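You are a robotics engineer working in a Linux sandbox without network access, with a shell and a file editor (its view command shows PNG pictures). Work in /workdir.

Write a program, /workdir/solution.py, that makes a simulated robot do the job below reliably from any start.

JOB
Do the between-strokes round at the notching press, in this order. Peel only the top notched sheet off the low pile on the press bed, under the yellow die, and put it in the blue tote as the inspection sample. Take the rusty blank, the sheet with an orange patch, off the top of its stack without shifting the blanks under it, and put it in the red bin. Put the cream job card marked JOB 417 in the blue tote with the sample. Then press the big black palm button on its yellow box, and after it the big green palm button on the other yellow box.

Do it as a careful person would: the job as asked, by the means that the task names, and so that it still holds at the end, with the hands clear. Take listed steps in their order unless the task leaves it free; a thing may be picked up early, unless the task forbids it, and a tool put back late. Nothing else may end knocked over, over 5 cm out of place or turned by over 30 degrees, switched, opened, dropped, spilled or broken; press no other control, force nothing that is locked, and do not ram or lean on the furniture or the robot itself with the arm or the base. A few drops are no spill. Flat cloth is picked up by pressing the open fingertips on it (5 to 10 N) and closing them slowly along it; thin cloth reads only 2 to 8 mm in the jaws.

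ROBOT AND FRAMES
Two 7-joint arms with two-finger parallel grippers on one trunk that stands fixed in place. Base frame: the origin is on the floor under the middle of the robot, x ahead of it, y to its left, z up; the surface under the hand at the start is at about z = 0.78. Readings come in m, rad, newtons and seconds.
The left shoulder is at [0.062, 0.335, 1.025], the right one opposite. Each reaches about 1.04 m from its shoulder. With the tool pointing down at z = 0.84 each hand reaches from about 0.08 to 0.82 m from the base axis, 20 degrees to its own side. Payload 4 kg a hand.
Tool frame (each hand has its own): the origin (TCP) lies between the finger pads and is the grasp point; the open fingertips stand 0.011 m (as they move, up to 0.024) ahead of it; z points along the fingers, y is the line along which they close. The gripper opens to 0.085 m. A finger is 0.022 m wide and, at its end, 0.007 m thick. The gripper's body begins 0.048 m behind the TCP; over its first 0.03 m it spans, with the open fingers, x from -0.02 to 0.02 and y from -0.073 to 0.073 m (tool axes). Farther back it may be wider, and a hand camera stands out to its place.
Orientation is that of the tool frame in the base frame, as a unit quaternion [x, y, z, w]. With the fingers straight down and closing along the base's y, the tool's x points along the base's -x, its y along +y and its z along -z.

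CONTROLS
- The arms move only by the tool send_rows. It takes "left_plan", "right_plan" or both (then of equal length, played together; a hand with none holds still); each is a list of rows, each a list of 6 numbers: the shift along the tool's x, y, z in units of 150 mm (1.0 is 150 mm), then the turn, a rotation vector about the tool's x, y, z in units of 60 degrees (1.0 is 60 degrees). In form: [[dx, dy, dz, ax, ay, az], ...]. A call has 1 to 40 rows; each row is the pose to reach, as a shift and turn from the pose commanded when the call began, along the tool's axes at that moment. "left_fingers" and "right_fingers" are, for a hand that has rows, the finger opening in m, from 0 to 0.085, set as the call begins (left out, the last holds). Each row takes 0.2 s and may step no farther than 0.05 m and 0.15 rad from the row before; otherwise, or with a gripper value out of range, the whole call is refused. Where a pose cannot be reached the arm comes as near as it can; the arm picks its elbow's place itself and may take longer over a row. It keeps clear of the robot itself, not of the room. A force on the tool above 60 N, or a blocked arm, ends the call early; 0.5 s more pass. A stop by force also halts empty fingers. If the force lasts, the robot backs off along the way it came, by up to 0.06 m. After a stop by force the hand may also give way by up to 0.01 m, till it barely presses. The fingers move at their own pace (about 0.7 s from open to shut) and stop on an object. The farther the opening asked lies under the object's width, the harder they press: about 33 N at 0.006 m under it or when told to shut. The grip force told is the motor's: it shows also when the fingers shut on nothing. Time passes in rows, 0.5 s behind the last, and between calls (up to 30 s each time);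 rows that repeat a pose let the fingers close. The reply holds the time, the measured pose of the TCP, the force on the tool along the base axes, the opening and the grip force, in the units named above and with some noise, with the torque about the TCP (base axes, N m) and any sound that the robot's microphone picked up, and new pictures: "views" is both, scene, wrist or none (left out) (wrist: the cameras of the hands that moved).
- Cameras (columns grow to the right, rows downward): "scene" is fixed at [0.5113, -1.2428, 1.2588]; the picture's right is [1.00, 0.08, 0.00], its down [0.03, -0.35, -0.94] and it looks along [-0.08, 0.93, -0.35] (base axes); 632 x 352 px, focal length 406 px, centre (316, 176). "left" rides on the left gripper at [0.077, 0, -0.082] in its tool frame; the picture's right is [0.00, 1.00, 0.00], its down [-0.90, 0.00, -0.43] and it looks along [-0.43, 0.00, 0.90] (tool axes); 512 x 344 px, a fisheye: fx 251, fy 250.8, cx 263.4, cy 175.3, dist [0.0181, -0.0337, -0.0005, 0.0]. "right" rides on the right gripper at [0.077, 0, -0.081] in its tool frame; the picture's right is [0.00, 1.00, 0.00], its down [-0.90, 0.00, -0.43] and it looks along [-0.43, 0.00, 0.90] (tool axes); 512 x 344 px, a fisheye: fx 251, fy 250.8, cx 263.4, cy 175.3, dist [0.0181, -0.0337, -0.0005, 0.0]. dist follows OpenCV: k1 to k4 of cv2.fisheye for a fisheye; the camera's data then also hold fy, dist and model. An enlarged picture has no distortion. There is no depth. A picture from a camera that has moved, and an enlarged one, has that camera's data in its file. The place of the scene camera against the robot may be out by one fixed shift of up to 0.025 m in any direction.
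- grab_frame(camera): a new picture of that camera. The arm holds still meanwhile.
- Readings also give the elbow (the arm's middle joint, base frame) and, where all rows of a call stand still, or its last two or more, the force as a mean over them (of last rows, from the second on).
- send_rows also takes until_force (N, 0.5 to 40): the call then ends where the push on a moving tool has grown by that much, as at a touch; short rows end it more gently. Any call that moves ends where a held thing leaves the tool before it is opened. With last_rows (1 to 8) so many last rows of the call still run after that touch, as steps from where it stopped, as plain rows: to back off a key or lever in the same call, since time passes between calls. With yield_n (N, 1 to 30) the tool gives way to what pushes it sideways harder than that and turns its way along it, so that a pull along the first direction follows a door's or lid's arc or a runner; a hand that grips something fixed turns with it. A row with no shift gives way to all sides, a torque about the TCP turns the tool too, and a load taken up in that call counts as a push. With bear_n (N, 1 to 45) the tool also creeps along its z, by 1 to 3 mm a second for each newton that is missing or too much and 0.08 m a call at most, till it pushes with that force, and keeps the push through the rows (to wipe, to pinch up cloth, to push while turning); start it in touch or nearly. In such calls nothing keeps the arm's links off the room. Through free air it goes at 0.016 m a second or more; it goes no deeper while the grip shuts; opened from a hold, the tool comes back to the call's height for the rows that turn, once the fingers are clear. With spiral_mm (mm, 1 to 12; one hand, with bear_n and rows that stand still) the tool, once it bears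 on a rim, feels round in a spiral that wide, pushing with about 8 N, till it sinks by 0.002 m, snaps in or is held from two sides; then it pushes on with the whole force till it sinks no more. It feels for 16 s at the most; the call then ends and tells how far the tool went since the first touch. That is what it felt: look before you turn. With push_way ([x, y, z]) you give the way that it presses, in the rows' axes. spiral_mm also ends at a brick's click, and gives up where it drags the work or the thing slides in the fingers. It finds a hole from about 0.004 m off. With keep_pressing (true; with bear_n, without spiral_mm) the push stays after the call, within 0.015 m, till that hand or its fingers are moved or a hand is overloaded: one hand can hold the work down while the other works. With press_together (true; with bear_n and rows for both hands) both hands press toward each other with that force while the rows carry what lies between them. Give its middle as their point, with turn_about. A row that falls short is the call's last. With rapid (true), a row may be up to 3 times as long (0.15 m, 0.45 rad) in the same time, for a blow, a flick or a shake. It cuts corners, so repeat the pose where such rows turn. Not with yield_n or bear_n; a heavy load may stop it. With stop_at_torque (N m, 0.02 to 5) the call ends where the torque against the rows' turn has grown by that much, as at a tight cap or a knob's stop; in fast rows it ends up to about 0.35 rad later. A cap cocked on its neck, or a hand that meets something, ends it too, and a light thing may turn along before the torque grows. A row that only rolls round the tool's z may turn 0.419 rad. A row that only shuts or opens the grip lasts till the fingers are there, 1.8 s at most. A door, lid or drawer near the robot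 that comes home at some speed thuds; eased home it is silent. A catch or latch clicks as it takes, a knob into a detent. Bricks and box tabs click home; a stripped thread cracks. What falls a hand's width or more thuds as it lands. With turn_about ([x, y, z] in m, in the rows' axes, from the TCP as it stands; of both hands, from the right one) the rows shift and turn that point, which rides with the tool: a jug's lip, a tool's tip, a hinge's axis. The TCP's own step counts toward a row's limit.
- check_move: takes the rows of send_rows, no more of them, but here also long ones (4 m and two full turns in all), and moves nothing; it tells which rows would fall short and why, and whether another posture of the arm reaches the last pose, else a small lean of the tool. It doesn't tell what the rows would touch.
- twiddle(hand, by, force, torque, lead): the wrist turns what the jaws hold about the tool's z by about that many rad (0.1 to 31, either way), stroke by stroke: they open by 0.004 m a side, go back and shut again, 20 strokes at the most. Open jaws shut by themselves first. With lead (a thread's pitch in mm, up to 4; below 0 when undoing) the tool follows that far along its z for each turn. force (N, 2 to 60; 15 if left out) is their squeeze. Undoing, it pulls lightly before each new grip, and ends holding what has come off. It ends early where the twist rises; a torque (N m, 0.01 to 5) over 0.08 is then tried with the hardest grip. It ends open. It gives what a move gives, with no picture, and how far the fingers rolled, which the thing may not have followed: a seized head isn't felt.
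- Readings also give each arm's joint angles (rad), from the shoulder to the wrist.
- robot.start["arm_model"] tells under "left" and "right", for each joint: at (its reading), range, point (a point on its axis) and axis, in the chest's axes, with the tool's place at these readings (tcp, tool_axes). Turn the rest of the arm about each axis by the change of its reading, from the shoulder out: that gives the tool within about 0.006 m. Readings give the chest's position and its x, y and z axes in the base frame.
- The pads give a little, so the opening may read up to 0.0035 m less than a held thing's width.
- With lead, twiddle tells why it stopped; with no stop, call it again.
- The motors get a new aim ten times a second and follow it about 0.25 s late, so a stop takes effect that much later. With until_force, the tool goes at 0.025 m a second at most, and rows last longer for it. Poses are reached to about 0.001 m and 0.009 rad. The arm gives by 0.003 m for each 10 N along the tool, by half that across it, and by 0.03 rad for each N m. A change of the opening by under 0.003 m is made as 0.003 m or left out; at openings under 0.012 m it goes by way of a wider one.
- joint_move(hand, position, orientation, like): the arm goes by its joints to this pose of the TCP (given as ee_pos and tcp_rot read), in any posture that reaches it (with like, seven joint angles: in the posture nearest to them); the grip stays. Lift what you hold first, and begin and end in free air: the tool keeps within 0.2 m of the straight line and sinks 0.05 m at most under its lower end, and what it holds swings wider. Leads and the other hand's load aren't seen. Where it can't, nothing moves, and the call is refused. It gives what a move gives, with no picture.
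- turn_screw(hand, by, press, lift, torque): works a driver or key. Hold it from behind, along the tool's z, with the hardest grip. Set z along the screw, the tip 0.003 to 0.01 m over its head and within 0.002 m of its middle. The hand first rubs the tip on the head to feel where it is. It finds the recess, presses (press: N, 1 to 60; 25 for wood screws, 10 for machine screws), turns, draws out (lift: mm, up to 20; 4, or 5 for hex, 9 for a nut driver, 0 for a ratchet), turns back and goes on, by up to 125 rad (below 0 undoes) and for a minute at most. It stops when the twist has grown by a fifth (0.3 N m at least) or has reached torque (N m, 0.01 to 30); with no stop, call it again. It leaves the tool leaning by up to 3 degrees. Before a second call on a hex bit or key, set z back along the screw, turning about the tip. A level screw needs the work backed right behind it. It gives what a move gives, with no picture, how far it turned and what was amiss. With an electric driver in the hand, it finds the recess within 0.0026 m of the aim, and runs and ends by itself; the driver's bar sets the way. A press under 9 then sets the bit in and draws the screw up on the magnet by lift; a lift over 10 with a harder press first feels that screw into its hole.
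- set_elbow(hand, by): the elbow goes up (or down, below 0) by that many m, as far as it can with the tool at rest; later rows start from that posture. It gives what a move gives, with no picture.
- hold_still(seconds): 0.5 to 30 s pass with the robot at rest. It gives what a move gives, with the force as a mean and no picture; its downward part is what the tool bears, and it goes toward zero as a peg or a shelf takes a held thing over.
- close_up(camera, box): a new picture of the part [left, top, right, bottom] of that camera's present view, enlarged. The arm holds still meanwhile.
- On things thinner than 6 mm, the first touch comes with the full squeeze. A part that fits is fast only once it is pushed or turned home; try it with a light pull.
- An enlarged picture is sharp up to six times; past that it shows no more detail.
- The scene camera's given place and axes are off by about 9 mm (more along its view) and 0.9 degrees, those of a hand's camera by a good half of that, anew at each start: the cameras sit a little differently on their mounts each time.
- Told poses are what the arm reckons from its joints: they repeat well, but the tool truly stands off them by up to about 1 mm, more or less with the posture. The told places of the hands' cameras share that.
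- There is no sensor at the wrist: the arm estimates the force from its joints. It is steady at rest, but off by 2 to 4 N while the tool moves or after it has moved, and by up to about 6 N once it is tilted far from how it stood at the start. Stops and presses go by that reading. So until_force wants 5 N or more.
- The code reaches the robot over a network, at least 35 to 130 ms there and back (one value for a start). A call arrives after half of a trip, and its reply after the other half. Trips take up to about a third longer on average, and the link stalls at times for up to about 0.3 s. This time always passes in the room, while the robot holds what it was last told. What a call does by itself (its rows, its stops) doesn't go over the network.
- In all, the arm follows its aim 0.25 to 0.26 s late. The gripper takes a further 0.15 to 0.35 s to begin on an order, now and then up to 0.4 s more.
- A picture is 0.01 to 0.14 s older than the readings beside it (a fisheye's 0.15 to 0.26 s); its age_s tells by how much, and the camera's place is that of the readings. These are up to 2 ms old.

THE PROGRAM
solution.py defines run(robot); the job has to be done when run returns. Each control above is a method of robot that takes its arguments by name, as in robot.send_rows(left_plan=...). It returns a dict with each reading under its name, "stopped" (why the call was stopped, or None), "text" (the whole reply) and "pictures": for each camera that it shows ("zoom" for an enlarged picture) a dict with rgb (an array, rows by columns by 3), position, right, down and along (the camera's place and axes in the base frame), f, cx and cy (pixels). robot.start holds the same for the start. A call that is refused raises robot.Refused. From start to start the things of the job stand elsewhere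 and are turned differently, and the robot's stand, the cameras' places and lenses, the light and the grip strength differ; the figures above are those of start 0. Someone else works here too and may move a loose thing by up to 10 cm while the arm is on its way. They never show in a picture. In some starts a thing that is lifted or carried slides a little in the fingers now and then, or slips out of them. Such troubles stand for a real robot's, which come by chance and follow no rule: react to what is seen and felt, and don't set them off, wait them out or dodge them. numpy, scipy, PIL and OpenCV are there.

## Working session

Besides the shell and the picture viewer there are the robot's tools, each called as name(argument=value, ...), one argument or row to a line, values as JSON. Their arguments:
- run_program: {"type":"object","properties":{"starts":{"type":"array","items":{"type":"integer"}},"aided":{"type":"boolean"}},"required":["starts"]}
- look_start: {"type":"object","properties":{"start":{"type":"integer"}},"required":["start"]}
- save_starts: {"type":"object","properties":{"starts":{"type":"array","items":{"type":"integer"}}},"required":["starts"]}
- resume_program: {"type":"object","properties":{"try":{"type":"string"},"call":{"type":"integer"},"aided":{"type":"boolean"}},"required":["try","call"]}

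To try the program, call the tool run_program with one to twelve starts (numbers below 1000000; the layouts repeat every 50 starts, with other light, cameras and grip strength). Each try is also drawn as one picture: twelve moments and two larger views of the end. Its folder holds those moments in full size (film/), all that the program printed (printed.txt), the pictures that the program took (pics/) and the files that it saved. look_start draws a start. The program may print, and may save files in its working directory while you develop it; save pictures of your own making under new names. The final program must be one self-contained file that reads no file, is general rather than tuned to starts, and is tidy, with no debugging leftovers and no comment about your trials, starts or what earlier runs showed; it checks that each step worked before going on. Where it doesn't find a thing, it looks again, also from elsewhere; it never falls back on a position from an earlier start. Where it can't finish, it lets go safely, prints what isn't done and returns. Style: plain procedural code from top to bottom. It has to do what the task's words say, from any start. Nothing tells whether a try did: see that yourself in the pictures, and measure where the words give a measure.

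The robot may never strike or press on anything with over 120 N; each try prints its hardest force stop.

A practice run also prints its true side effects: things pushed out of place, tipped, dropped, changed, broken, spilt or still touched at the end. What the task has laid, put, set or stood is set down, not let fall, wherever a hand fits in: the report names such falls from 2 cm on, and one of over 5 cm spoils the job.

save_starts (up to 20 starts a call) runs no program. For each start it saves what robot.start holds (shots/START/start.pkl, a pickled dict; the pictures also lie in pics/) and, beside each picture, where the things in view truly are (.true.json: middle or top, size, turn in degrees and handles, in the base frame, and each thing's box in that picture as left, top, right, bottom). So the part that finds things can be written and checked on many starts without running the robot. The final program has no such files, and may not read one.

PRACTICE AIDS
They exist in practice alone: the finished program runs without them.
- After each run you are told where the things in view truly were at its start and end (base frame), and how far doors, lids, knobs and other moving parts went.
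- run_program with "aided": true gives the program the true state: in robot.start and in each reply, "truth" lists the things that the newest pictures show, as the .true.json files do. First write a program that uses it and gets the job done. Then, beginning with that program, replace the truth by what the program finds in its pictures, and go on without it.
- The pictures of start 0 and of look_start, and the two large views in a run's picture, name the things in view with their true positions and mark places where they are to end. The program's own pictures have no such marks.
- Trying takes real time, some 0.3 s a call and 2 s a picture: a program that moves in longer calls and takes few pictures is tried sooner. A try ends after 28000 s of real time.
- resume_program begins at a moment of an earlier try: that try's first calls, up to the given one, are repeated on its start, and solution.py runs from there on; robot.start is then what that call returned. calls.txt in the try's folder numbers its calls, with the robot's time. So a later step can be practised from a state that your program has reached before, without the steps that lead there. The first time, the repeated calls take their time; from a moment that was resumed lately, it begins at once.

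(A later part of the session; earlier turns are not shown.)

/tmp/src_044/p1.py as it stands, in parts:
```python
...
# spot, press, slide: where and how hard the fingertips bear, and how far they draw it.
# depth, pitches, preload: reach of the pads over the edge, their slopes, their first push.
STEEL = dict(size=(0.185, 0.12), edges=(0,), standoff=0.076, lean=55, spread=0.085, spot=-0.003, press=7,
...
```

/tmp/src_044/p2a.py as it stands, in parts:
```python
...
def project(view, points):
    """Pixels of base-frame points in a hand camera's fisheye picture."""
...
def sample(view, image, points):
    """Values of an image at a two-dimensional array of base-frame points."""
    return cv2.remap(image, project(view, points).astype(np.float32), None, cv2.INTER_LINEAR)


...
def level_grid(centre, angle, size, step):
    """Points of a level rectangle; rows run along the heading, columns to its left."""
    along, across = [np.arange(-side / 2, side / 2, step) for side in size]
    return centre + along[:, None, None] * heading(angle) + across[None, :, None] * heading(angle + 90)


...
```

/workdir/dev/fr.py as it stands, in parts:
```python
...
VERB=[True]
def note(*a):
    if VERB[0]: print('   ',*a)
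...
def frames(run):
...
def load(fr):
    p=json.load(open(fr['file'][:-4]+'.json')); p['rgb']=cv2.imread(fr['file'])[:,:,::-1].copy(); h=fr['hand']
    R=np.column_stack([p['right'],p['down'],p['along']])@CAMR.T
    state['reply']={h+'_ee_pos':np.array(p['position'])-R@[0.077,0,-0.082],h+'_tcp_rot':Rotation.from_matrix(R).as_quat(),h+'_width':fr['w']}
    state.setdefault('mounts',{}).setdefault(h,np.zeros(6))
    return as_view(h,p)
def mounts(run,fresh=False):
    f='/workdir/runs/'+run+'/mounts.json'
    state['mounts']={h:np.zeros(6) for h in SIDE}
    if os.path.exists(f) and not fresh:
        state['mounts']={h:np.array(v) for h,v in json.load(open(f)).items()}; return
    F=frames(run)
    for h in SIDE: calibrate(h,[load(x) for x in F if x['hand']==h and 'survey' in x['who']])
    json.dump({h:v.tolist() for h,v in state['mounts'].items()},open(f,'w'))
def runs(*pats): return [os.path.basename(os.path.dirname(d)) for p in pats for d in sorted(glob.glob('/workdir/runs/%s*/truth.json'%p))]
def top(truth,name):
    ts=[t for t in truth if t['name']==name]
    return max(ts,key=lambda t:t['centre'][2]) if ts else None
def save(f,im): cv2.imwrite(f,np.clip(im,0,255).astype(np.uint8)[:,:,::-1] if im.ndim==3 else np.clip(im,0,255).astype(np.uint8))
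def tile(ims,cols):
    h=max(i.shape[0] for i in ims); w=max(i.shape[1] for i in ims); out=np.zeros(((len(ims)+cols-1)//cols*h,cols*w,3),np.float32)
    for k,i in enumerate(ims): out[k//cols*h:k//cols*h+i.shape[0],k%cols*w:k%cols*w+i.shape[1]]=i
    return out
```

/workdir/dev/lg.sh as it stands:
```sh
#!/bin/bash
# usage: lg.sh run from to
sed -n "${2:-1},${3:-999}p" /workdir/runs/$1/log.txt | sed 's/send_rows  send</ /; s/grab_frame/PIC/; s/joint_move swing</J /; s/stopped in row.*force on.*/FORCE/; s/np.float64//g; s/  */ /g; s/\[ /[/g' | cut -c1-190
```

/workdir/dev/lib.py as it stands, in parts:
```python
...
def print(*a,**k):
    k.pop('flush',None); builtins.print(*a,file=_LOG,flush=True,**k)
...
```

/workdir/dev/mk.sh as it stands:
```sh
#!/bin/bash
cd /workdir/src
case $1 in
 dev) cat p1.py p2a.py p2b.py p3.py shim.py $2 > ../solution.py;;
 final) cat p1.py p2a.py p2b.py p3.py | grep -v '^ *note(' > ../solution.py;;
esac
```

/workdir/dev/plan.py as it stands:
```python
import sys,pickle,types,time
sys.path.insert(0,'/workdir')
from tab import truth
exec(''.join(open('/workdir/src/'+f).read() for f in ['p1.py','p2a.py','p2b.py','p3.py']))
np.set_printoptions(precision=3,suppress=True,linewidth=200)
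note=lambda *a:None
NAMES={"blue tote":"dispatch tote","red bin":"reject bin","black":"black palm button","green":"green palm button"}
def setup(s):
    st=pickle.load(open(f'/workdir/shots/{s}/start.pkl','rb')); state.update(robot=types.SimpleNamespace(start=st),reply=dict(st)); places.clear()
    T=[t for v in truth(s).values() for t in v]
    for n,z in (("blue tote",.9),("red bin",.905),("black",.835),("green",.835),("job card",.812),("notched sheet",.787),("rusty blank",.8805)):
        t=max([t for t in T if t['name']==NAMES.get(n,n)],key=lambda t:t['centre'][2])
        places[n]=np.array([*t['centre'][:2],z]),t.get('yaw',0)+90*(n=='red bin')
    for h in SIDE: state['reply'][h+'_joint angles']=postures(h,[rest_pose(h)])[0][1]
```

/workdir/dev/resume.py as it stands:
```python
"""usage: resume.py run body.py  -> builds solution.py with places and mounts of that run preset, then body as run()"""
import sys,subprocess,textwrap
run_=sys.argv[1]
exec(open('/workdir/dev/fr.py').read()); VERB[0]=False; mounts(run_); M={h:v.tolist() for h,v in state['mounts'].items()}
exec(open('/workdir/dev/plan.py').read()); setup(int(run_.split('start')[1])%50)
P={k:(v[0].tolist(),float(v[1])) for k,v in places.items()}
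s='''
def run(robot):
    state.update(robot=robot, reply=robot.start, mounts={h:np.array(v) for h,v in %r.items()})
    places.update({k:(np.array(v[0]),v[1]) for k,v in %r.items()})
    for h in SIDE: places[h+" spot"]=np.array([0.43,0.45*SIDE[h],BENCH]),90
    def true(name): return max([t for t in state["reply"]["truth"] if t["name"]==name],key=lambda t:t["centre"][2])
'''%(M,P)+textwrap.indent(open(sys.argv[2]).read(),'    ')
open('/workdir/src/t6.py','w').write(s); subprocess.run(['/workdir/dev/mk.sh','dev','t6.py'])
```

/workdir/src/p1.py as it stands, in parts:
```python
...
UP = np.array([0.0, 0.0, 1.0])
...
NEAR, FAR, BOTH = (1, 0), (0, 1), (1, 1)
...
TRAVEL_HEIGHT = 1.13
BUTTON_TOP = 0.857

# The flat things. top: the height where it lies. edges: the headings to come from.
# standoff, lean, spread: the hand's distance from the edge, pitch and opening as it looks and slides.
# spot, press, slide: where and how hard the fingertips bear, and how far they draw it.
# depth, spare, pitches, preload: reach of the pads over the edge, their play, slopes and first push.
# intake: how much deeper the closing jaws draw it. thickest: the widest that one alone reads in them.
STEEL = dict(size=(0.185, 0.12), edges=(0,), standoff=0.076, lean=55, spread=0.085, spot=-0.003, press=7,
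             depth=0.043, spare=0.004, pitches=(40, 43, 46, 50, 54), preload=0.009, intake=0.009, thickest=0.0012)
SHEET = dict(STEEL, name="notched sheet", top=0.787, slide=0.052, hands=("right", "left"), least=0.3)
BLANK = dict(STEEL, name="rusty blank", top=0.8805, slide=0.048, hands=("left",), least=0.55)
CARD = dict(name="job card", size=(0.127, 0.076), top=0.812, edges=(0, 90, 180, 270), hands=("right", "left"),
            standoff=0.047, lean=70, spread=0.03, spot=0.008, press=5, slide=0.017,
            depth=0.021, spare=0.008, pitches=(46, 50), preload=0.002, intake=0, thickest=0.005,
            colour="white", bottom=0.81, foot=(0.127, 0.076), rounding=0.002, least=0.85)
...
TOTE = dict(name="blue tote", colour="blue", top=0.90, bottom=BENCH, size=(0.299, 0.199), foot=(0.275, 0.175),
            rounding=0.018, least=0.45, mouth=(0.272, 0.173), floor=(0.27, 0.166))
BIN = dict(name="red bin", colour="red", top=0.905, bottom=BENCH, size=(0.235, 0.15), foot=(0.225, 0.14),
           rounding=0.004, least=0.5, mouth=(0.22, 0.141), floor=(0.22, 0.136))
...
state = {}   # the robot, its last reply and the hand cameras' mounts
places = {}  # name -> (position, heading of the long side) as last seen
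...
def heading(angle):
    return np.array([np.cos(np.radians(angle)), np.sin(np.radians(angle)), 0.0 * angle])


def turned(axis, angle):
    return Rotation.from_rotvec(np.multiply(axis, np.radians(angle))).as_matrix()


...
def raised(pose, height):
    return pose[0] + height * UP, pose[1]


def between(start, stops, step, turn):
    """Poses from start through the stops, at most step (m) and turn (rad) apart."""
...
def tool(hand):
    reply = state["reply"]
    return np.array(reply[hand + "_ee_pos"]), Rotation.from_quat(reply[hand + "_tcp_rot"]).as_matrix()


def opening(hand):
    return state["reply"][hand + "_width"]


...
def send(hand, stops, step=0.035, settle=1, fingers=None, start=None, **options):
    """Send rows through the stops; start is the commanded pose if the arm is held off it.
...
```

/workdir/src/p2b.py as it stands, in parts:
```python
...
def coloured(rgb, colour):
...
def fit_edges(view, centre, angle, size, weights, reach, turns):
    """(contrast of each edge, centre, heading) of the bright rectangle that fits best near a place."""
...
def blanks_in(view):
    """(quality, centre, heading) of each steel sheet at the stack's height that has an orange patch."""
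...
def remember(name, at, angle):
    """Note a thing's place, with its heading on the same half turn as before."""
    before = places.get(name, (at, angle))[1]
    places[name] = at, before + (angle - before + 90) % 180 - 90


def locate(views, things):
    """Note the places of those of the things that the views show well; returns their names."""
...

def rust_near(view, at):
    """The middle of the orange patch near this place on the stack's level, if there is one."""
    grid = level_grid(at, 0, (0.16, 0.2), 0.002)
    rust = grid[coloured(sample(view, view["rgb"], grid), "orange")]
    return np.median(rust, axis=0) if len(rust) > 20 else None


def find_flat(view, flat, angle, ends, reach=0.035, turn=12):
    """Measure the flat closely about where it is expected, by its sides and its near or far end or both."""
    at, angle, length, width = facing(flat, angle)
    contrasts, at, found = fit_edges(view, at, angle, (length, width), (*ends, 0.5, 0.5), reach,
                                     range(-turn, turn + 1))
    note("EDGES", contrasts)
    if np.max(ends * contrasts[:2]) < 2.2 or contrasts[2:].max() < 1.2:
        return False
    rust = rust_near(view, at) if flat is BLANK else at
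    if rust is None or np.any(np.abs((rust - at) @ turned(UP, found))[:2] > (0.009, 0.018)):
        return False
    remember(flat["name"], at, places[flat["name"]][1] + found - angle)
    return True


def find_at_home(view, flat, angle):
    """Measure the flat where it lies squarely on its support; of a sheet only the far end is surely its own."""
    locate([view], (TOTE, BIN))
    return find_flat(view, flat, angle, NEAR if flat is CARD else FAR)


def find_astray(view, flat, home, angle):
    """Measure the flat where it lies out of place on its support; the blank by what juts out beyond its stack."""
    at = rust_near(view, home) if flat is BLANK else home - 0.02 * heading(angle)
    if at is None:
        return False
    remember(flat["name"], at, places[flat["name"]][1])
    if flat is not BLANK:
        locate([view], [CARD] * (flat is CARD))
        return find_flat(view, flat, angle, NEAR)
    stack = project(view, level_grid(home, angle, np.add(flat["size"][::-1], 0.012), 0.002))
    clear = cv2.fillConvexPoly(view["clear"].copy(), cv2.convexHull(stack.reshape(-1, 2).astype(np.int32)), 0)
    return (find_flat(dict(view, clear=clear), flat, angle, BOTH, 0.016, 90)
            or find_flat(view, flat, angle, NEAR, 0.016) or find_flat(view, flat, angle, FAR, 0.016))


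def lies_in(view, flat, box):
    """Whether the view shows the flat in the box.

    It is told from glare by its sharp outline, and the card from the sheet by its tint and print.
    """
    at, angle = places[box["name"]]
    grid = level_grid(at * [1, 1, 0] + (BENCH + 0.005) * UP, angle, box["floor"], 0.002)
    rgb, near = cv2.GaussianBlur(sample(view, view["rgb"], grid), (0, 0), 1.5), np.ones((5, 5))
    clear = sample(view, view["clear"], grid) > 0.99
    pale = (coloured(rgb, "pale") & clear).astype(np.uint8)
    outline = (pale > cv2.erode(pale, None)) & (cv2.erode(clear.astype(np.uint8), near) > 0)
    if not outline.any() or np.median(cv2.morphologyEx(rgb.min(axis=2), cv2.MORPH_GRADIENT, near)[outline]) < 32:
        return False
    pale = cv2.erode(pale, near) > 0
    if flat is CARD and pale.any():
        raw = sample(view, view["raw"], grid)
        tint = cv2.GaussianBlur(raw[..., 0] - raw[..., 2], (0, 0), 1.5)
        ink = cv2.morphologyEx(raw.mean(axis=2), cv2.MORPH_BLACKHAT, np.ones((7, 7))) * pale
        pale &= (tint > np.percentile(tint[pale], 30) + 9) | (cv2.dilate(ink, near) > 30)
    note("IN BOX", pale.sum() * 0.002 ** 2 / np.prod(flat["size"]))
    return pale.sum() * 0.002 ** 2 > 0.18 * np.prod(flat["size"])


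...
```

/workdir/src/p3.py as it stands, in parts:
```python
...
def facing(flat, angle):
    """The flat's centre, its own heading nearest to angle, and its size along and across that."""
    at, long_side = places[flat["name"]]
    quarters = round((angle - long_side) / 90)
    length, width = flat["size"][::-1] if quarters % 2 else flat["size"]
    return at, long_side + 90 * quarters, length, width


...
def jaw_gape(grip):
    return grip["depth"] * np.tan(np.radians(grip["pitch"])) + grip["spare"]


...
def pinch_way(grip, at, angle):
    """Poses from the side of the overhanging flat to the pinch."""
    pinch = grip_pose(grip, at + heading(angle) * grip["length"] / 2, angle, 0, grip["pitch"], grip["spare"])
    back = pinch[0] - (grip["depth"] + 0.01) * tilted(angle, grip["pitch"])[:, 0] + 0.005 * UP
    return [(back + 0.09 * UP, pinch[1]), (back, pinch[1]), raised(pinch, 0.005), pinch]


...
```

```bash
cd /workdir; for s in 214 241; do echo == $s; n=$(grep -n "^GRIP" runs/051_start$s/log.txt | sed -n 2p | cut -d: -f1); dev/lg.sh 051_start$s $n | grep -v "joint_move" | cut -c1-150; done
```

```text
== 214
GRIP ['right', 13, 40, -1, 0, 0.0] 3.2897989761738486
 62 150.7 r PIC look<approach<transfer [0.5498 -0.2346 1.1297] F [-0.4 -0.7 -0.2] w 0.0853 0.0 
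 63 153.4 r move<approach [0.6857 -0.237 0.8978] F [1. 0.4 -0.3] w 0.0853 0.1 
 64 154.5 r move<approach [0.6858 -0.2345 0.8967] F [0.6 -0.5 -0.4] w 0.0853 0.2 
 66 155.6 r PIC look<approach<transfer [0.6858 -0.2346 0.8968] F [0.5 -0.5 -0.4] w 0.0853 0.0 
EDGES [0.2026 3.6523 2.2802 0.3114]
 ERR notched sheet [-4.3 -1.4] 0.0
 67 158.4 r move<slide_to [0.814 -0.2041 0.8126] F [0.2 -0.2 -0.1] w 0.0853 0.1 
 68 161.6 r touch<slide_to [0.8155 -0.2044 0.7985] F [0.5 0.1 -0.7] w 0.0853 0.2 the force on the tool change
 69 162.9 r slide_to<draw_out [0.8153 -0.2045 0.7981] F [0.3 -0.5 5.9] w 0.0853 0.7 
 70 166.7 r slide_to<draw_out [0.7628 -0.2163 0.798 ] F [2.1 0.8 7.2] w 0.0853 0.4 
 71 167.8 r slide_to<draw_out [0.7602 -0.2166 0.816 ] F [1.3 -1.1 -0.4] w 0.0853 0.1 
 72 169.4 r move<draw_out [0.6823 -0.2356 0.8968] F [1.2 0.3 0.2] w 0.0853 0.0 
 ERR notched sheet [0.2 -0.6] -1.0
 74 170.5 r PIC look<draw_out<transfer [0.6826 -0.2356 0.8965] F [1.1 0.3 0.3] w 0.0853 0.1 
 TRUE notched sheet [0.779, -0.212, 0.787] -76.0 tilt 0
EDGES [6.0135 -0.3759 3.6616 1.7406]
 ERR notched sheet [-3.8 -1.8] 0.0
 75 173.1 r move<slide_to [0.7757 -0.2136 0.8129] F [1. 0.2 -0.9] w 0.0853 0.1 
 76 176.0 r touch<slide_to [0.7757 -0.214 0.7986] F [0.3 0.6 0.4] w 0.0853 0.0 the force on the tool change
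 77 177.3 r slide_to<draw_out [0.7765 -0.2136 0.7981] F [0.3 0.6 6.6] w 0.0853 0.1 
 78 179.1 r slide_to<draw_out [0.7636 -0.2164 0.798 ] F [2.5 0.2 7. ] w 0.0853 0.7 
 79 180.2 r slide_to<draw_out [0.7609 -0.2172 0.8149] F [1.1 0. -0.5] w 0.0853 0.0 
 80 181.8 r move<draw_out [0.6818 -0.2342 0.8978] F [0.7 0. 0.2] w 0.0853 0.0 
 ERR notched sheet [-2.6 -1.4] 0.2
 82 182.9 r PIC look<draw_out<transfer [0.682 -0.2339 0.8973] F [0.6 0. 0.2] w 0.0853 0.0 
 TRUE notched sheet [0.77, -0.214, 0.787] -77.0 tilt 0
EDGES [6.0396 -0.5007 4.122 2.0001]
 ERR notched sheet [-3.1 -1.6] 0.2
 83 185.5 r move<slide_to [0.7671 -0.2162 0.8126] F [1.1 -1.2 0.3] w 0.0853 0.1 
 84 188.6 r touch<slide_to [0.767 -0.2159 0.7985] F [1.8 -0.9 0.6] w 0.0853 0.0 the force on the tool change
 85 189.9 r slide_to<draw_out [0.7674 -0.2155 0.7981] F [1.2 -1.4 6.4] w 0.0853 0.2 
 86 191.3 r slide_to<draw_out [0.7628 -0.2159 0.7981] F [2.9 0.1 7.1] w 0.0853 0.7 
 87 192.3 r slide_to<draw_out [0.7603 -0.2166 0.8163] F [0.3 0.3 -0.7] w 0.0853 0.2 
 88 194.0 r move<draw_out [0.6825 -0.236 0.897 ] F [1.3 0.2 -0.8] w 0.0853 0.0 
 ERR notched sheet [-49.1 -14.9] 2.0
 90 195.1 r PIC look<draw_out<transfer [0.6827 -0.2358 0.8966] F [1.4 0.3 -0.8] w 0.0853 0.0 
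 TRUE notched sheet [0.766, -0.214, 0.786] -78.0 tilt 0
EDGES [5.4583 -0.58 4.419 2.2944]
 ERR notched sheet [-51.6 -14.7] 2.0
 91 201.2 r move<pinch_up [0.6889 -0.2327 0.8258] F [1.6 -1.6 0.1] w 0.0408 0.1 
 92 203.3 r move<pinch_up [0.7293 -0.2236 0.7913] F [1.2 -0.7 -0.7] w 0.0408 0.1 
 93 205.7 r touch<pinch_up [0.7295 -0.2233 0.7812] F [1. -1.7 1.5] w 0.0413 0.8 the force on the tool change
 94 206.9 r pinch_up<transfer [0.7297 -0.2238 0.7795] F [0. -1.4 10.4] w 0.0424 4.2 
 95 208.5 r pinch_up<transfer [0.7324 -0.223 0.7862] F [1. -0.9 14.2] w 0.0289 26.0 
 96 212.6 r pinch_up<transfer [0.7486 -0.2186 0.8512] F [0.3 0.2 -1.9] w 0.0008 21.8 
 HELD notched sheet [-0.002 -0.003 0.032]
 97 216.3 r move<rise [0.5495 -0.2308 1.1313] F [0.9 0.1 -1.2] w 0.0008 22.0 
 HELD notched sheet [-0.002 -0. 0.032]
 98 217.4 r move<rise [0.5508 -0.2297 1.1291] F [1.2 -0.1 -1.3] w 0.0008 21.8 
 HELD notched sheet [-0.002 -0. 0.031]
PUT 3 70 True [2.04, 2.58, 2.78, 3.53, 3.53, 3.73, 3.97, 7.06]
 HELD notched sheet [-0.003 -0. 0.038]
101 222.3 r PIC look<hover<carry [0.3392 -0.5373 1.17 ] F [0.7 0.4 -0.8] w 0.0008 21.9 
 HELD notched sheet [-0.003 -0. 0.038]
 TRUE notched sheet [0.346, -0.535, 1.133] -95.0 tilt 80
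QUALITY blue tote 0.7220778099217786
 ERR blue tote [-1.9 -0.6] 0.8
102 225.4 r move<set_down [0.3539 -0.5344 0.9055] F [0.1 0.1 -1.3] w 0.0008 21.2 
 HELD notched sheet [-0.002 -0.001 0.038]
103 229.7 r touch<set_down [0.3543 -0.5338 0.8753] F [0.1 0.4 1.1] w 0.0008 21.5 the force on the tool change
 HELD notched sheet [-0.002 -0.002 0.038]
104 231.5 r set_down<carry [0.3544 -0.5338 0.8753] F [0.3 -0.1 0.4] w 0.0159 0.2 
105 234.8 r move<set_down [0.3317 -0.532 1.0384] F [-0.3 0.7 -0.8] w 0.0159 0.1 
106 236.4 r move<set_down [0.335 -0.5328 1.1697] F [-0.3 0.1 -0.6] w 0.0159 0.0 
108 237.5 r PIC look<seen_in<transfer [0.335 -0.5328 1.1695] F [-0.3 0.1 -0.6] w 0.0159 0.1 
 TRUE notched sheet [0.331, -0.53, 0.784] -94.0 tilt 0
IN BOX 0.9652252252252252
GRIP ['left', 0, 40, -1, 0, -0.037] 3.7225734654825477
112 247.5 l PIC look<approach<transfer [0.5501 0.2335 1.1306] F [0. 0.1 -0.5] w 0.0159 0.1 
113 249.6 l move<approach [0.5655 0.2339 0.99 ] F [1.2 0.1 -0.6] w 0.0853 0.0 
115 250.8 l PIC look<approach<transfer [0.5657 0.2339 0.99 ] F [1.1 0.1 -0.6] w 0.0853 0.0 
EDGES [1.3405 6.3316 6.3317 5.783 ]
 ERR rusty blank [1.3 -1. ] 0.0
116 253.6 l move<slide_to [0.7038 0.233 0.906 ] F [0.2 0. -0.2] w 0.0853 0.1 
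117 256.0 l touch<slide_to [0.7036 0.2326 0.8958] F [1.1 2.5 1.7] w 0.0853 0.8 the force on the tool change
118 257.3 l slide_to<draw_out [0.7039 0.2332 0.8955] F [0.8 2. 6.1] w 0.0853 0.1 
119 260.9 l slide_to<draw_out [0.6542 0.2331 0.8951] F [1.1 0.3 6.4] w 0.0853 0.3 
120 261.9 l slide_to<draw_out [0.6525 0.2336 0.9154] F [-0.4 -0.1 -1.3] w 0.0853 0.1 
121 263.6 l move<draw_out [0.5675 0.2333 0.9902] F [0.1 0.9 -0.2] w 0.0853 0.1 
 ERR rusty blank [8.7 -1. ] 1.0
123 264.7 l PIC look<draw_out<transfer [0.5677 0.2332 0.9899] F [0.1 0.9 -0.1] w 0.0853 0.1 
 TRUE rusty blank [0.661, 0.234, 0.88] -91.0 tilt 0
EDGES [6.4894 -0.0572 6.0587 5.5412]
FAILED the rusty blank was not seen after sliding it
124 267.1 l move<rise [0.5492 0.233 1.1305] F [0.8 0.6 0.9] w 0.0853 0.1 
== 241
GRIP ['left', 0, 40, -1, 0, -0.037] 4.286588797279206
101 234.4 l PIC look<approach<transfer [0.5501 0.3328 1.1305] F [0.3 3.1 -0.1] w 0.0157 0.1 
102 236.7 l move<approach [0.5651 0.3332 0.9904] F [2. 1. 0.7] w 0.0851 0.1 
104 237.9 l PIC look<approach<transfer [0.5652 0.3331 0.9904] F [2.1 1. 0.7] w 0.0851 0.1 
EDGES [1.5041 5.9957 6.1934 6.3633]
 ERR rusty blank [-1.5 -0.5] 0.0
105 240.8 l move<slide_to [0.6999 0.3333 0.9054] F [0.8 1.4 -1. ] w 0.0851 0.1 
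106 243.0 l touch<slide_to [0.7008 0.3339 0.8943] F [1.4 1.6 2.4] w 0.0851 0.2 the force on the tool change
107 244.2 l slide_to<draw_out [0.701 0.3335 0.8939] F [0.2 0.7 5.3] w 0.0851 0.3 
108 247.8 l slide_to<draw_out [0.651 0.3327 0.8934] F [2.9 2.5 8.4] w 0.0851 1.0 
109 248.9 l slide_to<draw_out [0.6492 0.3336 0.9131] F [0. 2. -3.] w 0.0851 0.1 
110 250.5 l move<draw_out [0.5647 0.3326 0.9902] F [1.1 1.2 0.3] w 0.0851 0.1 
 ERR rusty blank [-3.1 -0.5] -2.0
112 251.6 l PIC look<draw_out<transfer [0.5649 0.3326 0.99 ] F [1.1 1.2 0.4] w 0.0851 0.0 
 TRUE rusty blank [0.67, 0.334, 0.88] -88.0 tilt 0
EDGES [6.5143 0.6617 5.9388 6.3207]
 ERR rusty blank [-2.9 -0.7] 0.0
113 254.2 l move<slide_to [0.6672 0.3343 0.9061] F [0.9 1.1 -1. ] w 0.0851 0.1 
114 256.9 l touch<slide_to [0.6672 0.3329 0.8941] F [1.3 1.3 0.8] w 0.0851 0.5 the force on the tool change
115 258.2 l slide_to<draw_out [0.6674 0.3334 0.8936] F [1.4 2.4 6.2] w 0.0857 1.1 
116 260.2 l slide_to<draw_out [0.6511 0.3339 0.8936] F [3.6 1.7 7.3] w 0.0851 0.5 
117 261.4 l slide_to<draw_out [0.6493 0.3334 0.9124] F [-1.3 0.7 -1.6] w 0.0851 0.0 
118 263.0 l move<draw_out [0.5646 0.3341 0.9899] F [0.4 1.6 -0.1] w 0.0851 0.1 
 ERR rusty blank [-3.1 -0.6] -1.6
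120 264.1 l PIC look<draw_out<transfer [0.5646 0.3339 0.99 ] F [0.2 2.8 -0.7] w 0.0851 0.1 
 TRUE rusty blank [0.66, 0.334, 0.88] -88.0 tilt 0
EDGES [6.6542 0.6892 6.1696 6.4361]
 ERR rusty blank [-2.5 -0.7] -0.6
121 266.6 l move<slide_to [0.6578 0.3337 0.9063] F [1.7 2.4 -2.5] w 0.0851 0.1 
122 268.9 l touch<slide_to [0.6573 0.3332 0.8942] F [1.8 1.7 2.6] w 0.0851 0.3 the force on the tool change
123 270.1 l slide_to<draw_out [0.6576 0.3336 0.894 ] F [1.4 2.6 5.1] w 0.0851 0.3 
124 271.6 l slide_to<draw_out [0.6506 0.3335 0.8937] F [3.2 2.7 7.7] w 0.0851 0.0 
125 272.6 l slide_to<draw_out [0.6492 0.3328 0.9136] F [1.2 1.3 -3.3] w 0.0851 0.0 
126 274.2 l move<draw_out [0.5642 0.3335 0.9896] F [2.5 2. -0.6] w 0.0851 0.1 
 ERR rusty blank [-1. -0.6] -0.7
128 275.4 l PIC look<draw_out<transfer [0.5644 0.3335 0.9894] F [2.4 2. -0.6] w 0.0851 0.1 
 TRUE rusty blank [0.655, 0.334, 0.88] -89.0 tilt 0
EDGES [5.5503 0.6923 6.4527 6.4377]
 ERR rusty blank [-2.1 -0.6] -0.7
129 281.3 l move<pinch_up [0.5781 0.2961 0.9192] F [0. 2.4 -0.5] w 0.0403 0.1 
130 283.3 l move<pinch_up [0.6176 0.2964 0.8864] F [-1. 1.2 1.3] w 0.0403 0.4 
131 284.4 l move<pinch_up [0.6188 0.2961 0.886 ] F [-3.1 1.9 2.4] w 0.0403 1.0 
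132 286.0 l touch<pinch_up [0.618 0.2964 0.8822] F [-2.4 2. 1.7] w 0.0403 0.3 the force on the tool change
133 288.0 l pinch_up<transfer [0.6172 0.2952 0.8786] F [-9.3 3.6 9.7] w 0.0439 3.6 
134 289.2 l pinch_up<transfer [0.6177 0.296 0.8719] F [0.1 0.3 0.7] w 0.0 15.4 the held thing left the tool
135 293.3 l pinch_up<transfer [0.6397 0.2956 0.9443] F [-2.2 1.1 -0.7] w 0.0 15.6 
136 295.3 l pinch_up<transfer [0.6396 0.2957 0.9443] F [-2.1 1.1 -0.7] w 0.04 0.0 
137 297.5 l pinch_up<transfer [0.5785 0.2953 1.009 ] F [2. 2.2 -2.2] w 0.04 0.1 
138 300.9 l move<rise [0.5489 0.296 1.1294] F [0.6 0. -3.2] w 0.04 0.1 
140 307.3 l move<find_again [0.5636 0.3338 0.9901] F [2. 0.8 -1. ] w 0.0851 0.1 
142 308.4 l PIC look<find_again<transfer [0.5646 0.3331 0.9907] F [0.6 2.5 0.9] w 0.0851 0.0 
 TRUE rusty blank [0.638, 0.335, 0.84] -91.0 tilt 84
 ERR rusty blank [-11.5 -7.5] 1.3
EDGES [1.9529 0. 0.851 0.3214]
EDGES [1.9828 0.6737 2.5694 2.9486]
EDGES [0.2108 0.6726 3.021 2.8276]
FAILED the rusty blank slipped and could not be taken again
143 312.9 l move<rise [0.5492 0.3327 1.1309] F [0.4 1.1 -2.3] w 0.0851 0.1 
```

```bash
cd /workdir && cat > /tmp/r.py <<'E'
exec(open('/workdir/dev/fr.py').read()); VERB[0]=False
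ims=[]
for r,k in (('051_start214',-1),('051_start241',-2),('051_start241',-1)):
    mounts(r); fr=frames(r)[k]; v=load(fr); t=top(fr['truth'],'rusty blank'); c=np.array([*t['centre'][:2],BLANK['top']])
    print(fr['file'],t, rust_near(v,c))
    g=level_grid(c,0,(0.344,0.3),0.001); rgb=sample(v,v['rgb'],g); rgb[coloured(rgb,'orange')]=(0,255,0)
    ims+= [np.hstack([v['raw'],rgb[::-1,::-1]])]
save('/tmp/a.png',tile(ims,1))
E
python /tmp/r.py
```

```text
/workdir/runs/051_start214/pics/149_left.png {'name': 'rusty blank', 'centre': [0.661, 0.234, 0.88], 'size': [0.185, 0.12, 0.001], 'yaw': -91.0, 'tilt': 0, 'foot_top_z': [0.88, 0.881]} None
/workdir/runs/051_start241/pics/154_left.png {'name': 'rusty blank', 'centre': [0.655, 0.334, 0.88], 'size': [0.185, 0.12, 0.001], 'yaw': -89.0, 'tilt': 0, 'foot_top_z': [0.88, 0.881]} [0.651 0.326 0.88 ]
/workdir/runs/051_start241/pics/170_left.png {'name': 'rusty blank', 'centre': [0.638, 0.335, 0.84], 'size': [0.185, 0.12, 0.001], 'yaw': -91.0, 'tilt': 84, 'foot_top_z': [0.78, 0.899]} [0.626 0.323 0.88 ]
```

View /tmp/a.png

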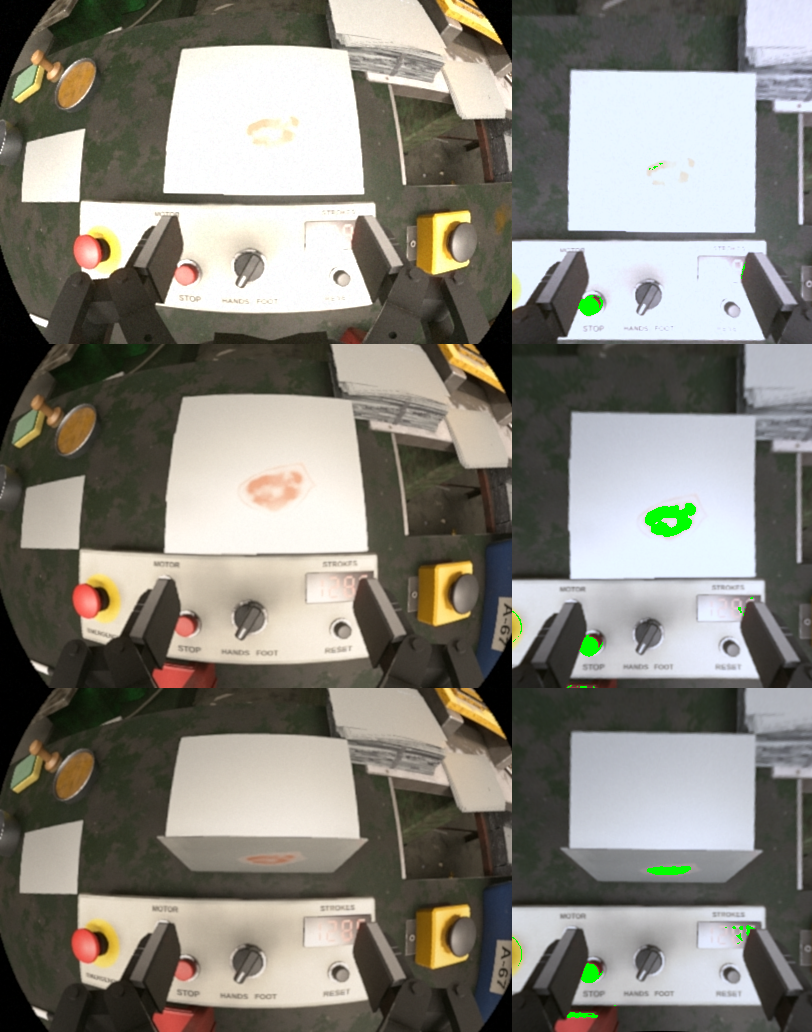

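```bash
cd /workdir && sed -n 127,135p runs/051_start241/calls.txt | cut -c1-150; cat > /tmp/b.py <<'E'
hand="left"; flat=BLANK
places["rusty blank"]=(np.array([0.6529,0.3334,0.8805]),-89.7)
at,angle,length,width=facing(flat,0)
grip=dict(flat,angle=angle,length=length,width=width,pitch=40,roll=-1,skew=0,offset=-0.037)
way=pinch_way(grip,at,angle)
def show(tag):
    t=true("rusty blank"); r=state["reply"]; print(tag,tool(hand)[0],r["left_wrist_force"],opening(hand),t["centre"],t["tilt"],t["foot_top_z"])
show("start")
for pose in between(tool(hand),way[2:3],0.008,0.1):
    send(hand,[pose],settle=2); show("in")
for d in (0.003,0.001,-0.001,-0.003,-0.005,-0.008):
    send(hand,[raised(way[3],d)],settle=2); show("down %s"%d)
E
python dev/resume.py 051_start241 /tmp/b.py
```

```text
127 275.4 s hold_still
128 275.5 s grab_frame
129 281.3 s send_rows
130 283.3 s send_rows
131 284.4 s send_rows
132 286.0 s send_rows
133 288.0 s send_rows
134 289.2 s send_rows
135 293.3 s send_rows
```

resume_program(
  try="051_start241",
  call=129,
  aided=true,
)

```text
start 241: the program ran to its end; ended at 298 s after 13 calls; force stops 0; side effects: blank stained is still touched; picture: runs/052_start241/film.png
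truly, at the start (base frame, m): notched sheet middle [0.819, -0.103, 0.787], turned -77.0 degrees; dispatch tote middle [0.461, -0.138, 0.84], turned 180.0 degrees; rusty blank middle [0.702, 0.334, 0.88], turned -90.0 degrees; reject bin middle [0.353, 0.472, 0.842], turned 90.0 degrees; job card middle [0.3, 0.054, 0.811], turned -90.0 degrees; black palm button middle [0.535, 0.08, 0.849], slid to -0.0 (shut 0.0, open 0.006); green palm button middle [0.535, -0.3, 0.849], slid to -0.0 (shut 0.0, open 0.006); counter reset button middle [0.515, 0.255, 0.852], slid to -0.0 (shut 0.0, open 0.005); mode selector middle [0.53, 0.35, 0.854], turned to 0.0 degrees (shut 0.0, open 60.0); stop button middle [0.52, 0.415, 0.852], slid to -0.0 (shut 0.0, open 0.005); start button middle [0.52, 0.465, 0.852], slid to -0.0 (shut 0.0, open 0.005); sanding block middle [0.3, 0.054, 0.795], turned -90.0 degrees; steel blank middle [0.702, 0.334, 0.879], turned -91.0 degrees; steel blank middle [0.702, 0.334, 0.879], turned -91.0 degrees; steel blank middle [0.702, 0.334, 0.878], turned -91.0 degrees; steel blank middle [0.701, 0.335, 0.875], turned -92.0 degrees
truly, at the end (base frame, m): notched sheet middle [0.46, -0.116, 0.784], turned 1.0 degrees; dispatch tote middle [0.461, -0.134, 0.84], turned 179.0 degrees; rusty blank middle [0.623, 0.331, 0.867], turned -87.0 degrees; reject bin middle [0.353, 0.472, 0.842], turned 90.0 degrees; job card middle [0.3, 0.054, 0.811], turned -90.0 degrees; black palm button middle [0.535, 0.08, 0.849], slid to -0.0 (shut 0.0, open 0.006); green palm button middle [0.535, -0.3, 0.849], slid to -0.0 (shut 0.0, open 0.006); steel blank middle [0.704, 0.336, 0.875], turned -91.0 degrees; steel blank middle [0.705, 0.336, 0.876], turned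 -91.0 degrees; steel blank middle [0.706, 0.334, 0.877], turned -90.0 degrees; strapped blank bundle middle [0.703, 0.336, 0.859], turned -92.0 degrees; steel blank middle [0.71, 0.335, 0.879], turned -90.0 degrees; steel blank middle [0.712, 0.334, 0.879], turned -90.0 degrees; strapped blank bundle middle [0.703, 0.336, 0.828], turned -92.0 degrees; mode selector middle [0.53, 0.35, 0.854], turned to 0.8 degrees (shut 0.0, open 60.0); counter reset button middle [0.515, 0.255, 0.852], slid to -0.0 (shut 0.0, open 0.005)
truly, parts that move: black palm button slides from 0 (shut) to 6 (open) mm: -0 at the start, -0 to -0 on the way, -0 at the end; green palm button slides from 0 (shut) to 6 (open) mm: -0 at the start, -0 to -0 on the way, -0 at the end; counter reset button slides from 0 (shut) to 5 (open) mm: -0 at the start, -0 to -0 on the way, -0 at the end; mode selector turns from 0 (shut) to 60 (open) degrees: 0 at the start, 0 to 0.8 on the way, 0.8 at the end; stop button slides from 0 (shut) to 5 (open) mm: -0 at the start, -0 to -0 on the way, -0 at the end; start button slides from 0 (shut) to 5 (open) mm: -0 at the start, -0 to -0 on the way, -0 at the end; emergency stop knob slides from 0 (shut) to 8 (open) mm: 0 at the start, 0 to 0 on the way, 0 at the end; mains isolator turns from 0 (shut) to 90 (open) degrees: 90 at the start, 90 to 90 on the way, 90 at the end
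start [0.5782 0.2962 0.9192] [0.0, 2.4, -0.5] 0.0403 [0.655, 0.334, 0.88] 0 [0.88, 0.881]
in [0.5839 0.2961 0.9149] [0.5, 3.4, 0.2] 0.0403 [0.655, 0.334, 0.88] 0 [0.88, 0.881]
in [0.5898 0.2962 0.9095] [0.9, 3.8, -0.7] 0.0403 [0.655, 0.334, 0.88] 0 [0.88, 0.881]
in [0.5955 0.2967 0.9045] [0.3, 1.6, 0.8] 0.04 [0.655, 0.334, 0.883] 11 [0.871, 0.896]
in [0.6008 0.2962 0.8996] [0.8, 1.1, -1.1] 0.0403 [0.611, 0.335, 0.868] 23 [0.841, 0.896]
in [0.6068 0.2958 0.8964] [-1.7, 1.4, 3.5] 0.0409 [0.606, 0.331, 0.865] 21 [0.842, 0.888]
in [0.6122 0.2961 0.8905] [-4.7, 2.4, 3.9] 0.0425 [0.614, 0.331, 0.866] 23 [0.842, 0.891]
in [0.6195 0.2963 0.8849] [-0.9, 1.6, 2.1] 0.0439 [0.622, 0.331, 0.868] 25 [0.84, 0.896]
down 0.003 [0.6195 0.2962 0.8838] [0.1, 0.5, 3.0] 0.0439 [0.622, 0.331, 0.868] 25 [0.84, 0.896]
down 0.001 [0.6194 0.2962 0.8808] [1.1, 3.0, 3.2] 0.0445 [0.621, 0.332, 0.868] 25 [0.84, 0.895]
down -0.001 [0.6185 0.2965 0.8801] [0.3, 1.8, 4.0] 0.0445 [0.621, 0.332, 0.868] 25 [0.84, 0.895]
down -0.003 [0.6184 0.2965 0.8799] [-1.0, 2.4, 9.8] 0.0439 [0.621, 0.332, 0.867] 25 [0.84, 0.895]
down -0.005 [0.6183 0.2965 0.8796] [-3.4, 4.6, 18.0] 0.0436 [0.621, 0.332, 0.867] 25 [0.84, 0.894]
down -0.008 [0.619  0.2958 0.88  ] [-2.5, 6.1, 29.2] 0.0409 [0.623, 0.331, 0.867] 24 [0.84, 0.894]
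```

```bash
cd /workdir && python - <<'E'
p=open('src/p2b.py').read()
old=p[p.index("def rust_near("):p.index("def lies_in(")]
new='''def find_flat(view, flat, angle, ends, reach=0.035, turn=12):
    """Measure the flat closely about where it is expected, by its sides and its near or far end or both."""
    at, angle, length, width = facing(flat, angle)
    contrasts, at, found = fit_edges(view, at, angle, (length, width), (*ends, 0.5, 0.5), reach,
                                     range(-turn, turn + 1))
    note("EDGES", contrasts)
    if np.max(ends * contrasts[:2]) < 2.2 or contrasts[2:].max() < 1.2:
        return False
    remember(flat["name"], at, places[flat["name"]][1] + found - angle)
    return True


def find_at_home(view, flat, angle):
    """Measure the flat where it lies squarely on its support; of a sheet only the far end is surely its own."""
    locate([view], (TOTE, BIN))
    return find_flat(view, flat, angle, NEAR if flat is CARD else FAR)


def find_by_rust(view, home, angle):
    """Measure the blank around its rust patch, first by what juts out beyond the outline of its stack."""
    name, grid = BLANK["name"], level_grid(home - 0.02 * heading(angle), angle, (0.15, 0.17), 0.002)
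    raw = cv2.GaussianBlur(sample(view, view["raw"], grid), (0, 0), 1)
    tint = raw[..., 0] - raw[..., 2]
    patch = grid[(raw[..., 0] > 110) & (tint > np.median(tint) + 16)]
    if len(patch) < 20:
        return False
    stack = project(view, level_grid(home, angle, np.add(BLANK["size"][::-1], 0.012), 0.002))
    beyond = cv2.fillConvexPoly(view["clear"].copy(), cv2.convexHull(stack.reshape(-1, 2).astype(np.int32)), 0)
    rust = np.median(patch, axis=0)
    for clear, ends, turn in ((beyond, BOTH, 90), (view["clear"], NEAR, 12), (view["clear"], FAR, 12)):
        remember(name, rust, angle + 90)
        if find_flat(dict(view, clear=clear), BLANK, angle, ends, 0.016, turn):
            along, across, _ = np.abs((rust - places[name][0]) @ turned(UP, places[name][1]))
            if along < 0.018 and across < 0.009:
                return True
    return False


def find_astray(view, flat, home, angle):
    """Measure the flat where it lies out of place on its support."""
    if flat is BLANK:
        return find_by_rust(view, home, angle)
    remember(flat["name"], home - 0.02 * heading(angle), places[flat["name"]][1])
    locate([view], [CARD] * (flat is CARD))
    return find_flat(view, flat, angle, NEAR)


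'''
open('src/p2b.py','w').write(p.replace(old,new))
p=open('src/p1.py').read()
p=p.replace("depth, spare, pitches, preload: reach of the pads over the edge, their play, slopes and first push.","depth, pitches, preload: reach of the pads over the edge, their slopes, their first push.").replace(" spare=0.004,","").replace(" spare=0.008,","")
p=p.replace("BUTTON_TOP = 0.857\n","BUTTON_TOP = 0.857\nJAW_PLAY = 0.008\n")
open('src/p1.py','w').write(p)
p=open('src/p3.py').read()
p=p.replace('grip["spare"]','JAW_PLAY')
open('src/p3.py','w').write(p)
E
cat > /tmp/r.py <<'E'
exec(open('/workdir/dev/fr.py').read()); VERB[0]=False
exec(open('/workdir/src/p3.py').read())
for r in runs('040','041','042','043','044','051'):
    mounts(r); flat=BLANK
    out=[]; home=None; det=[]
    for fr in frames(r):
        t=top(fr['truth'],flat['name'])
        if not t: continue
        c=np.array([*t['centre'][:2],flat['top']])
        if 'survey' in fr['who']:
            v=load(fr); q=[f[0] for f in blanks_in(v) if np.linalg.norm(f[1]-c)<0.02]
            if q: det.append(round(max(q),1))
            continue
        if not {'find_flat','approach','draw_out','find_again'}&set(fr['who']): continue
        v=load(fr)
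        if np.linalg.norm(v['at']-c)>0.26 or (c-v['at'])@v['axes'][:,2]/np.linalg.norm(c-v['at'])<0.9: continue
        if home is None: home=c,t['yaw']
        places[flat['name']]=home
        ok=find_astray(v,flat,home[0],0); at,an=places[flat['name']]
        out.append(f"{1000*np.linalg.norm(c-home[0]):.0f}mm t{t['tilt']} {'OK' if ok else 'no'}"+(f" e{1000*np.linalg.norm(at-c):.0f},{(an-t['yaw']+90)%180-90:.0f}" if ok else ''))
    print(r,[float(d) for d in det],*out[:6],sep=' | ')
E
python /tmp/r.py
```

```text
040_start188 | [0.699999988079071] | 0mm t0 OK e2,-2 | 25mm t0 OK e0,0 | 32mm t0 OK e0,0 | 35mm t0 OK e1,0
040_start191 | [0.699999988079071, 0.5, 0.30000001192092896, 0.6000000238418579] | 0mm t0 OK e2,-2 | 28mm t0 OK e1,0 | 34mm t0 OK e2,0
040_start204 | [0.800000011920929, 0.699999988079071] | 0mm t0 OK e2,0 | 38mm t0 OK e1,1 | 34mm t0 OK e1,0
040_start205 | [0.800000011920929, 0.699999988079071, 0.6000000238418579] | 0mm t0 OK e1,-2 | 37mm t0 OK e1,0
040_start206 | [0.699999988079071] | 0mm t0 OK e2,-2 | 32mm t0 OK e1,0
040_start207 | [0.699999988079071, 0.5] | 0mm t0 OK e2,-2 | 32mm t0 OK e1,0
040_start209 | [0.800000011920929, 0.6000000238418579, 0.800000011920929] | 0mm t0 OK e2,0 | 7mm t0 OK e2,0
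040_start210 | [0.699999988079071, 0.5, 0.6000000238418579] | 0mm t0 OK e2,-2 | 35mm t0 OK e1,0Traceback (most recent call last):
  File "/tmp/r.py", line 4, in <module>
    mounts(r); flat=BLANK
    ~~~~~~^^^
  File "<string>", line 35, in mounts
  File "<string>", line 24, in load
FileNotFoundError: [Errno 2] No such file or directory: '/workdir/runs/041_start188/pics/000_left.json'
```

```bash
cd /workdir && sed -i "s/runs('040','041','042','043','044','051')/runs('043','044','051')/; s/\[float(d) for d in det\]/np.round(det,1)/" /tmp/r.py && python /tmp/r.py
```

```text
043_start188 | [0.7] | 0mm t0 OK e2,-2 | 27mm t0 OK e1,0 | 33mm t0 OK e1,0
043_start191 | [0.7 0.5 0.4 0.6] | 0mm t0 OK e2,-2 | 27mm t0 OK e1,0 | 35mm t0 OK e1,0
043_start205 | [0.8 0.7 0.6] | 0mm t0 OK e1,-2 | 37mm t0 OK e1,0
043_start209 | [0.8 0.6 0.8] | 0mm t0 OK e4,-2 | 35mm t0 OK e2,0
043_start211 | [0.7 0.6 0.6] | 0mm t0 OK e0,0 | 26mm t0 no | 26mm t0 no | 9mm t0 no | 3mm t0 OK e10,-5
043_start212 | [0.8 0.6 0.6] | 0mm t0 OK e3,-2 | 36mm t0 OK e1,0
044_start191 | [0.7 0.5 0.4 0.6] | 0mm t0 OK e3,-2 | 31mm t0 OK e2,1 | 38mm t0 OK e2,0
044_start211 | [0.7 0.6 0.6] | 0mm t0 OK e1,-2 | 36mm t0 OK e1,0 | 40mm t0 OK e0,1
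044_start212 | [0.8 0.6 0.6] | 0mm t0 OK e1,0 | 43mm t0 OK e1,0
044_start213 | [0.9 0.7 0.4] | 0mm t0 OK e3,-2 | 42mm t0 OK e2,0
044_start214 | [0.8 0.6 0.7] | 0mm t0 OK e3,-2 | 34mm t0 no | 40mm t0 OK e2,-1 | 32mm t0 OK e2,0 | 32mm t0 OK e2,0 | 64mm t0 no
044_start215 | [0.7 0.5 0.4] | 0mm t0 OK e1,0
044_start217 | [0.6 0.5] | 0mm t0 OK e1,-2 | 38mm t0 OK e1,0
044_start219 | [0.7 0.5] | 0mm t0 OK e2,-2 | 31mm t0 OK e1,0 | 39mm t0 OK e0,0
051_start214 | [0.8 0.6 0.7] | 0mm t0 OK e2,-2 | 41mm t0 OK e1,0
051_start220 | [0.6] | 0mm t0 OK e1,-2 | 49mm t0 OK e1,0
051_start241 | [0.7 0.5 0.4 0.7] | 0mm t0 OK e4,-2 | 32mm t0 OK e3,0 | 42mm t0 OK e3,0 | 47mm t0 OK e2,0 | 64mm t84 no
051_start242 | [0.8 0.5 0.4] | 0mm t0 OK e2,-2 | 35mm t0 OK e1,0 | 44mm t0 OK e1,0
```

```bash
cd /workdir && dev/mk.sh dev && python -c "import ast;ast.parse(open('solution.py').read())"
```

```text
(no output)
```

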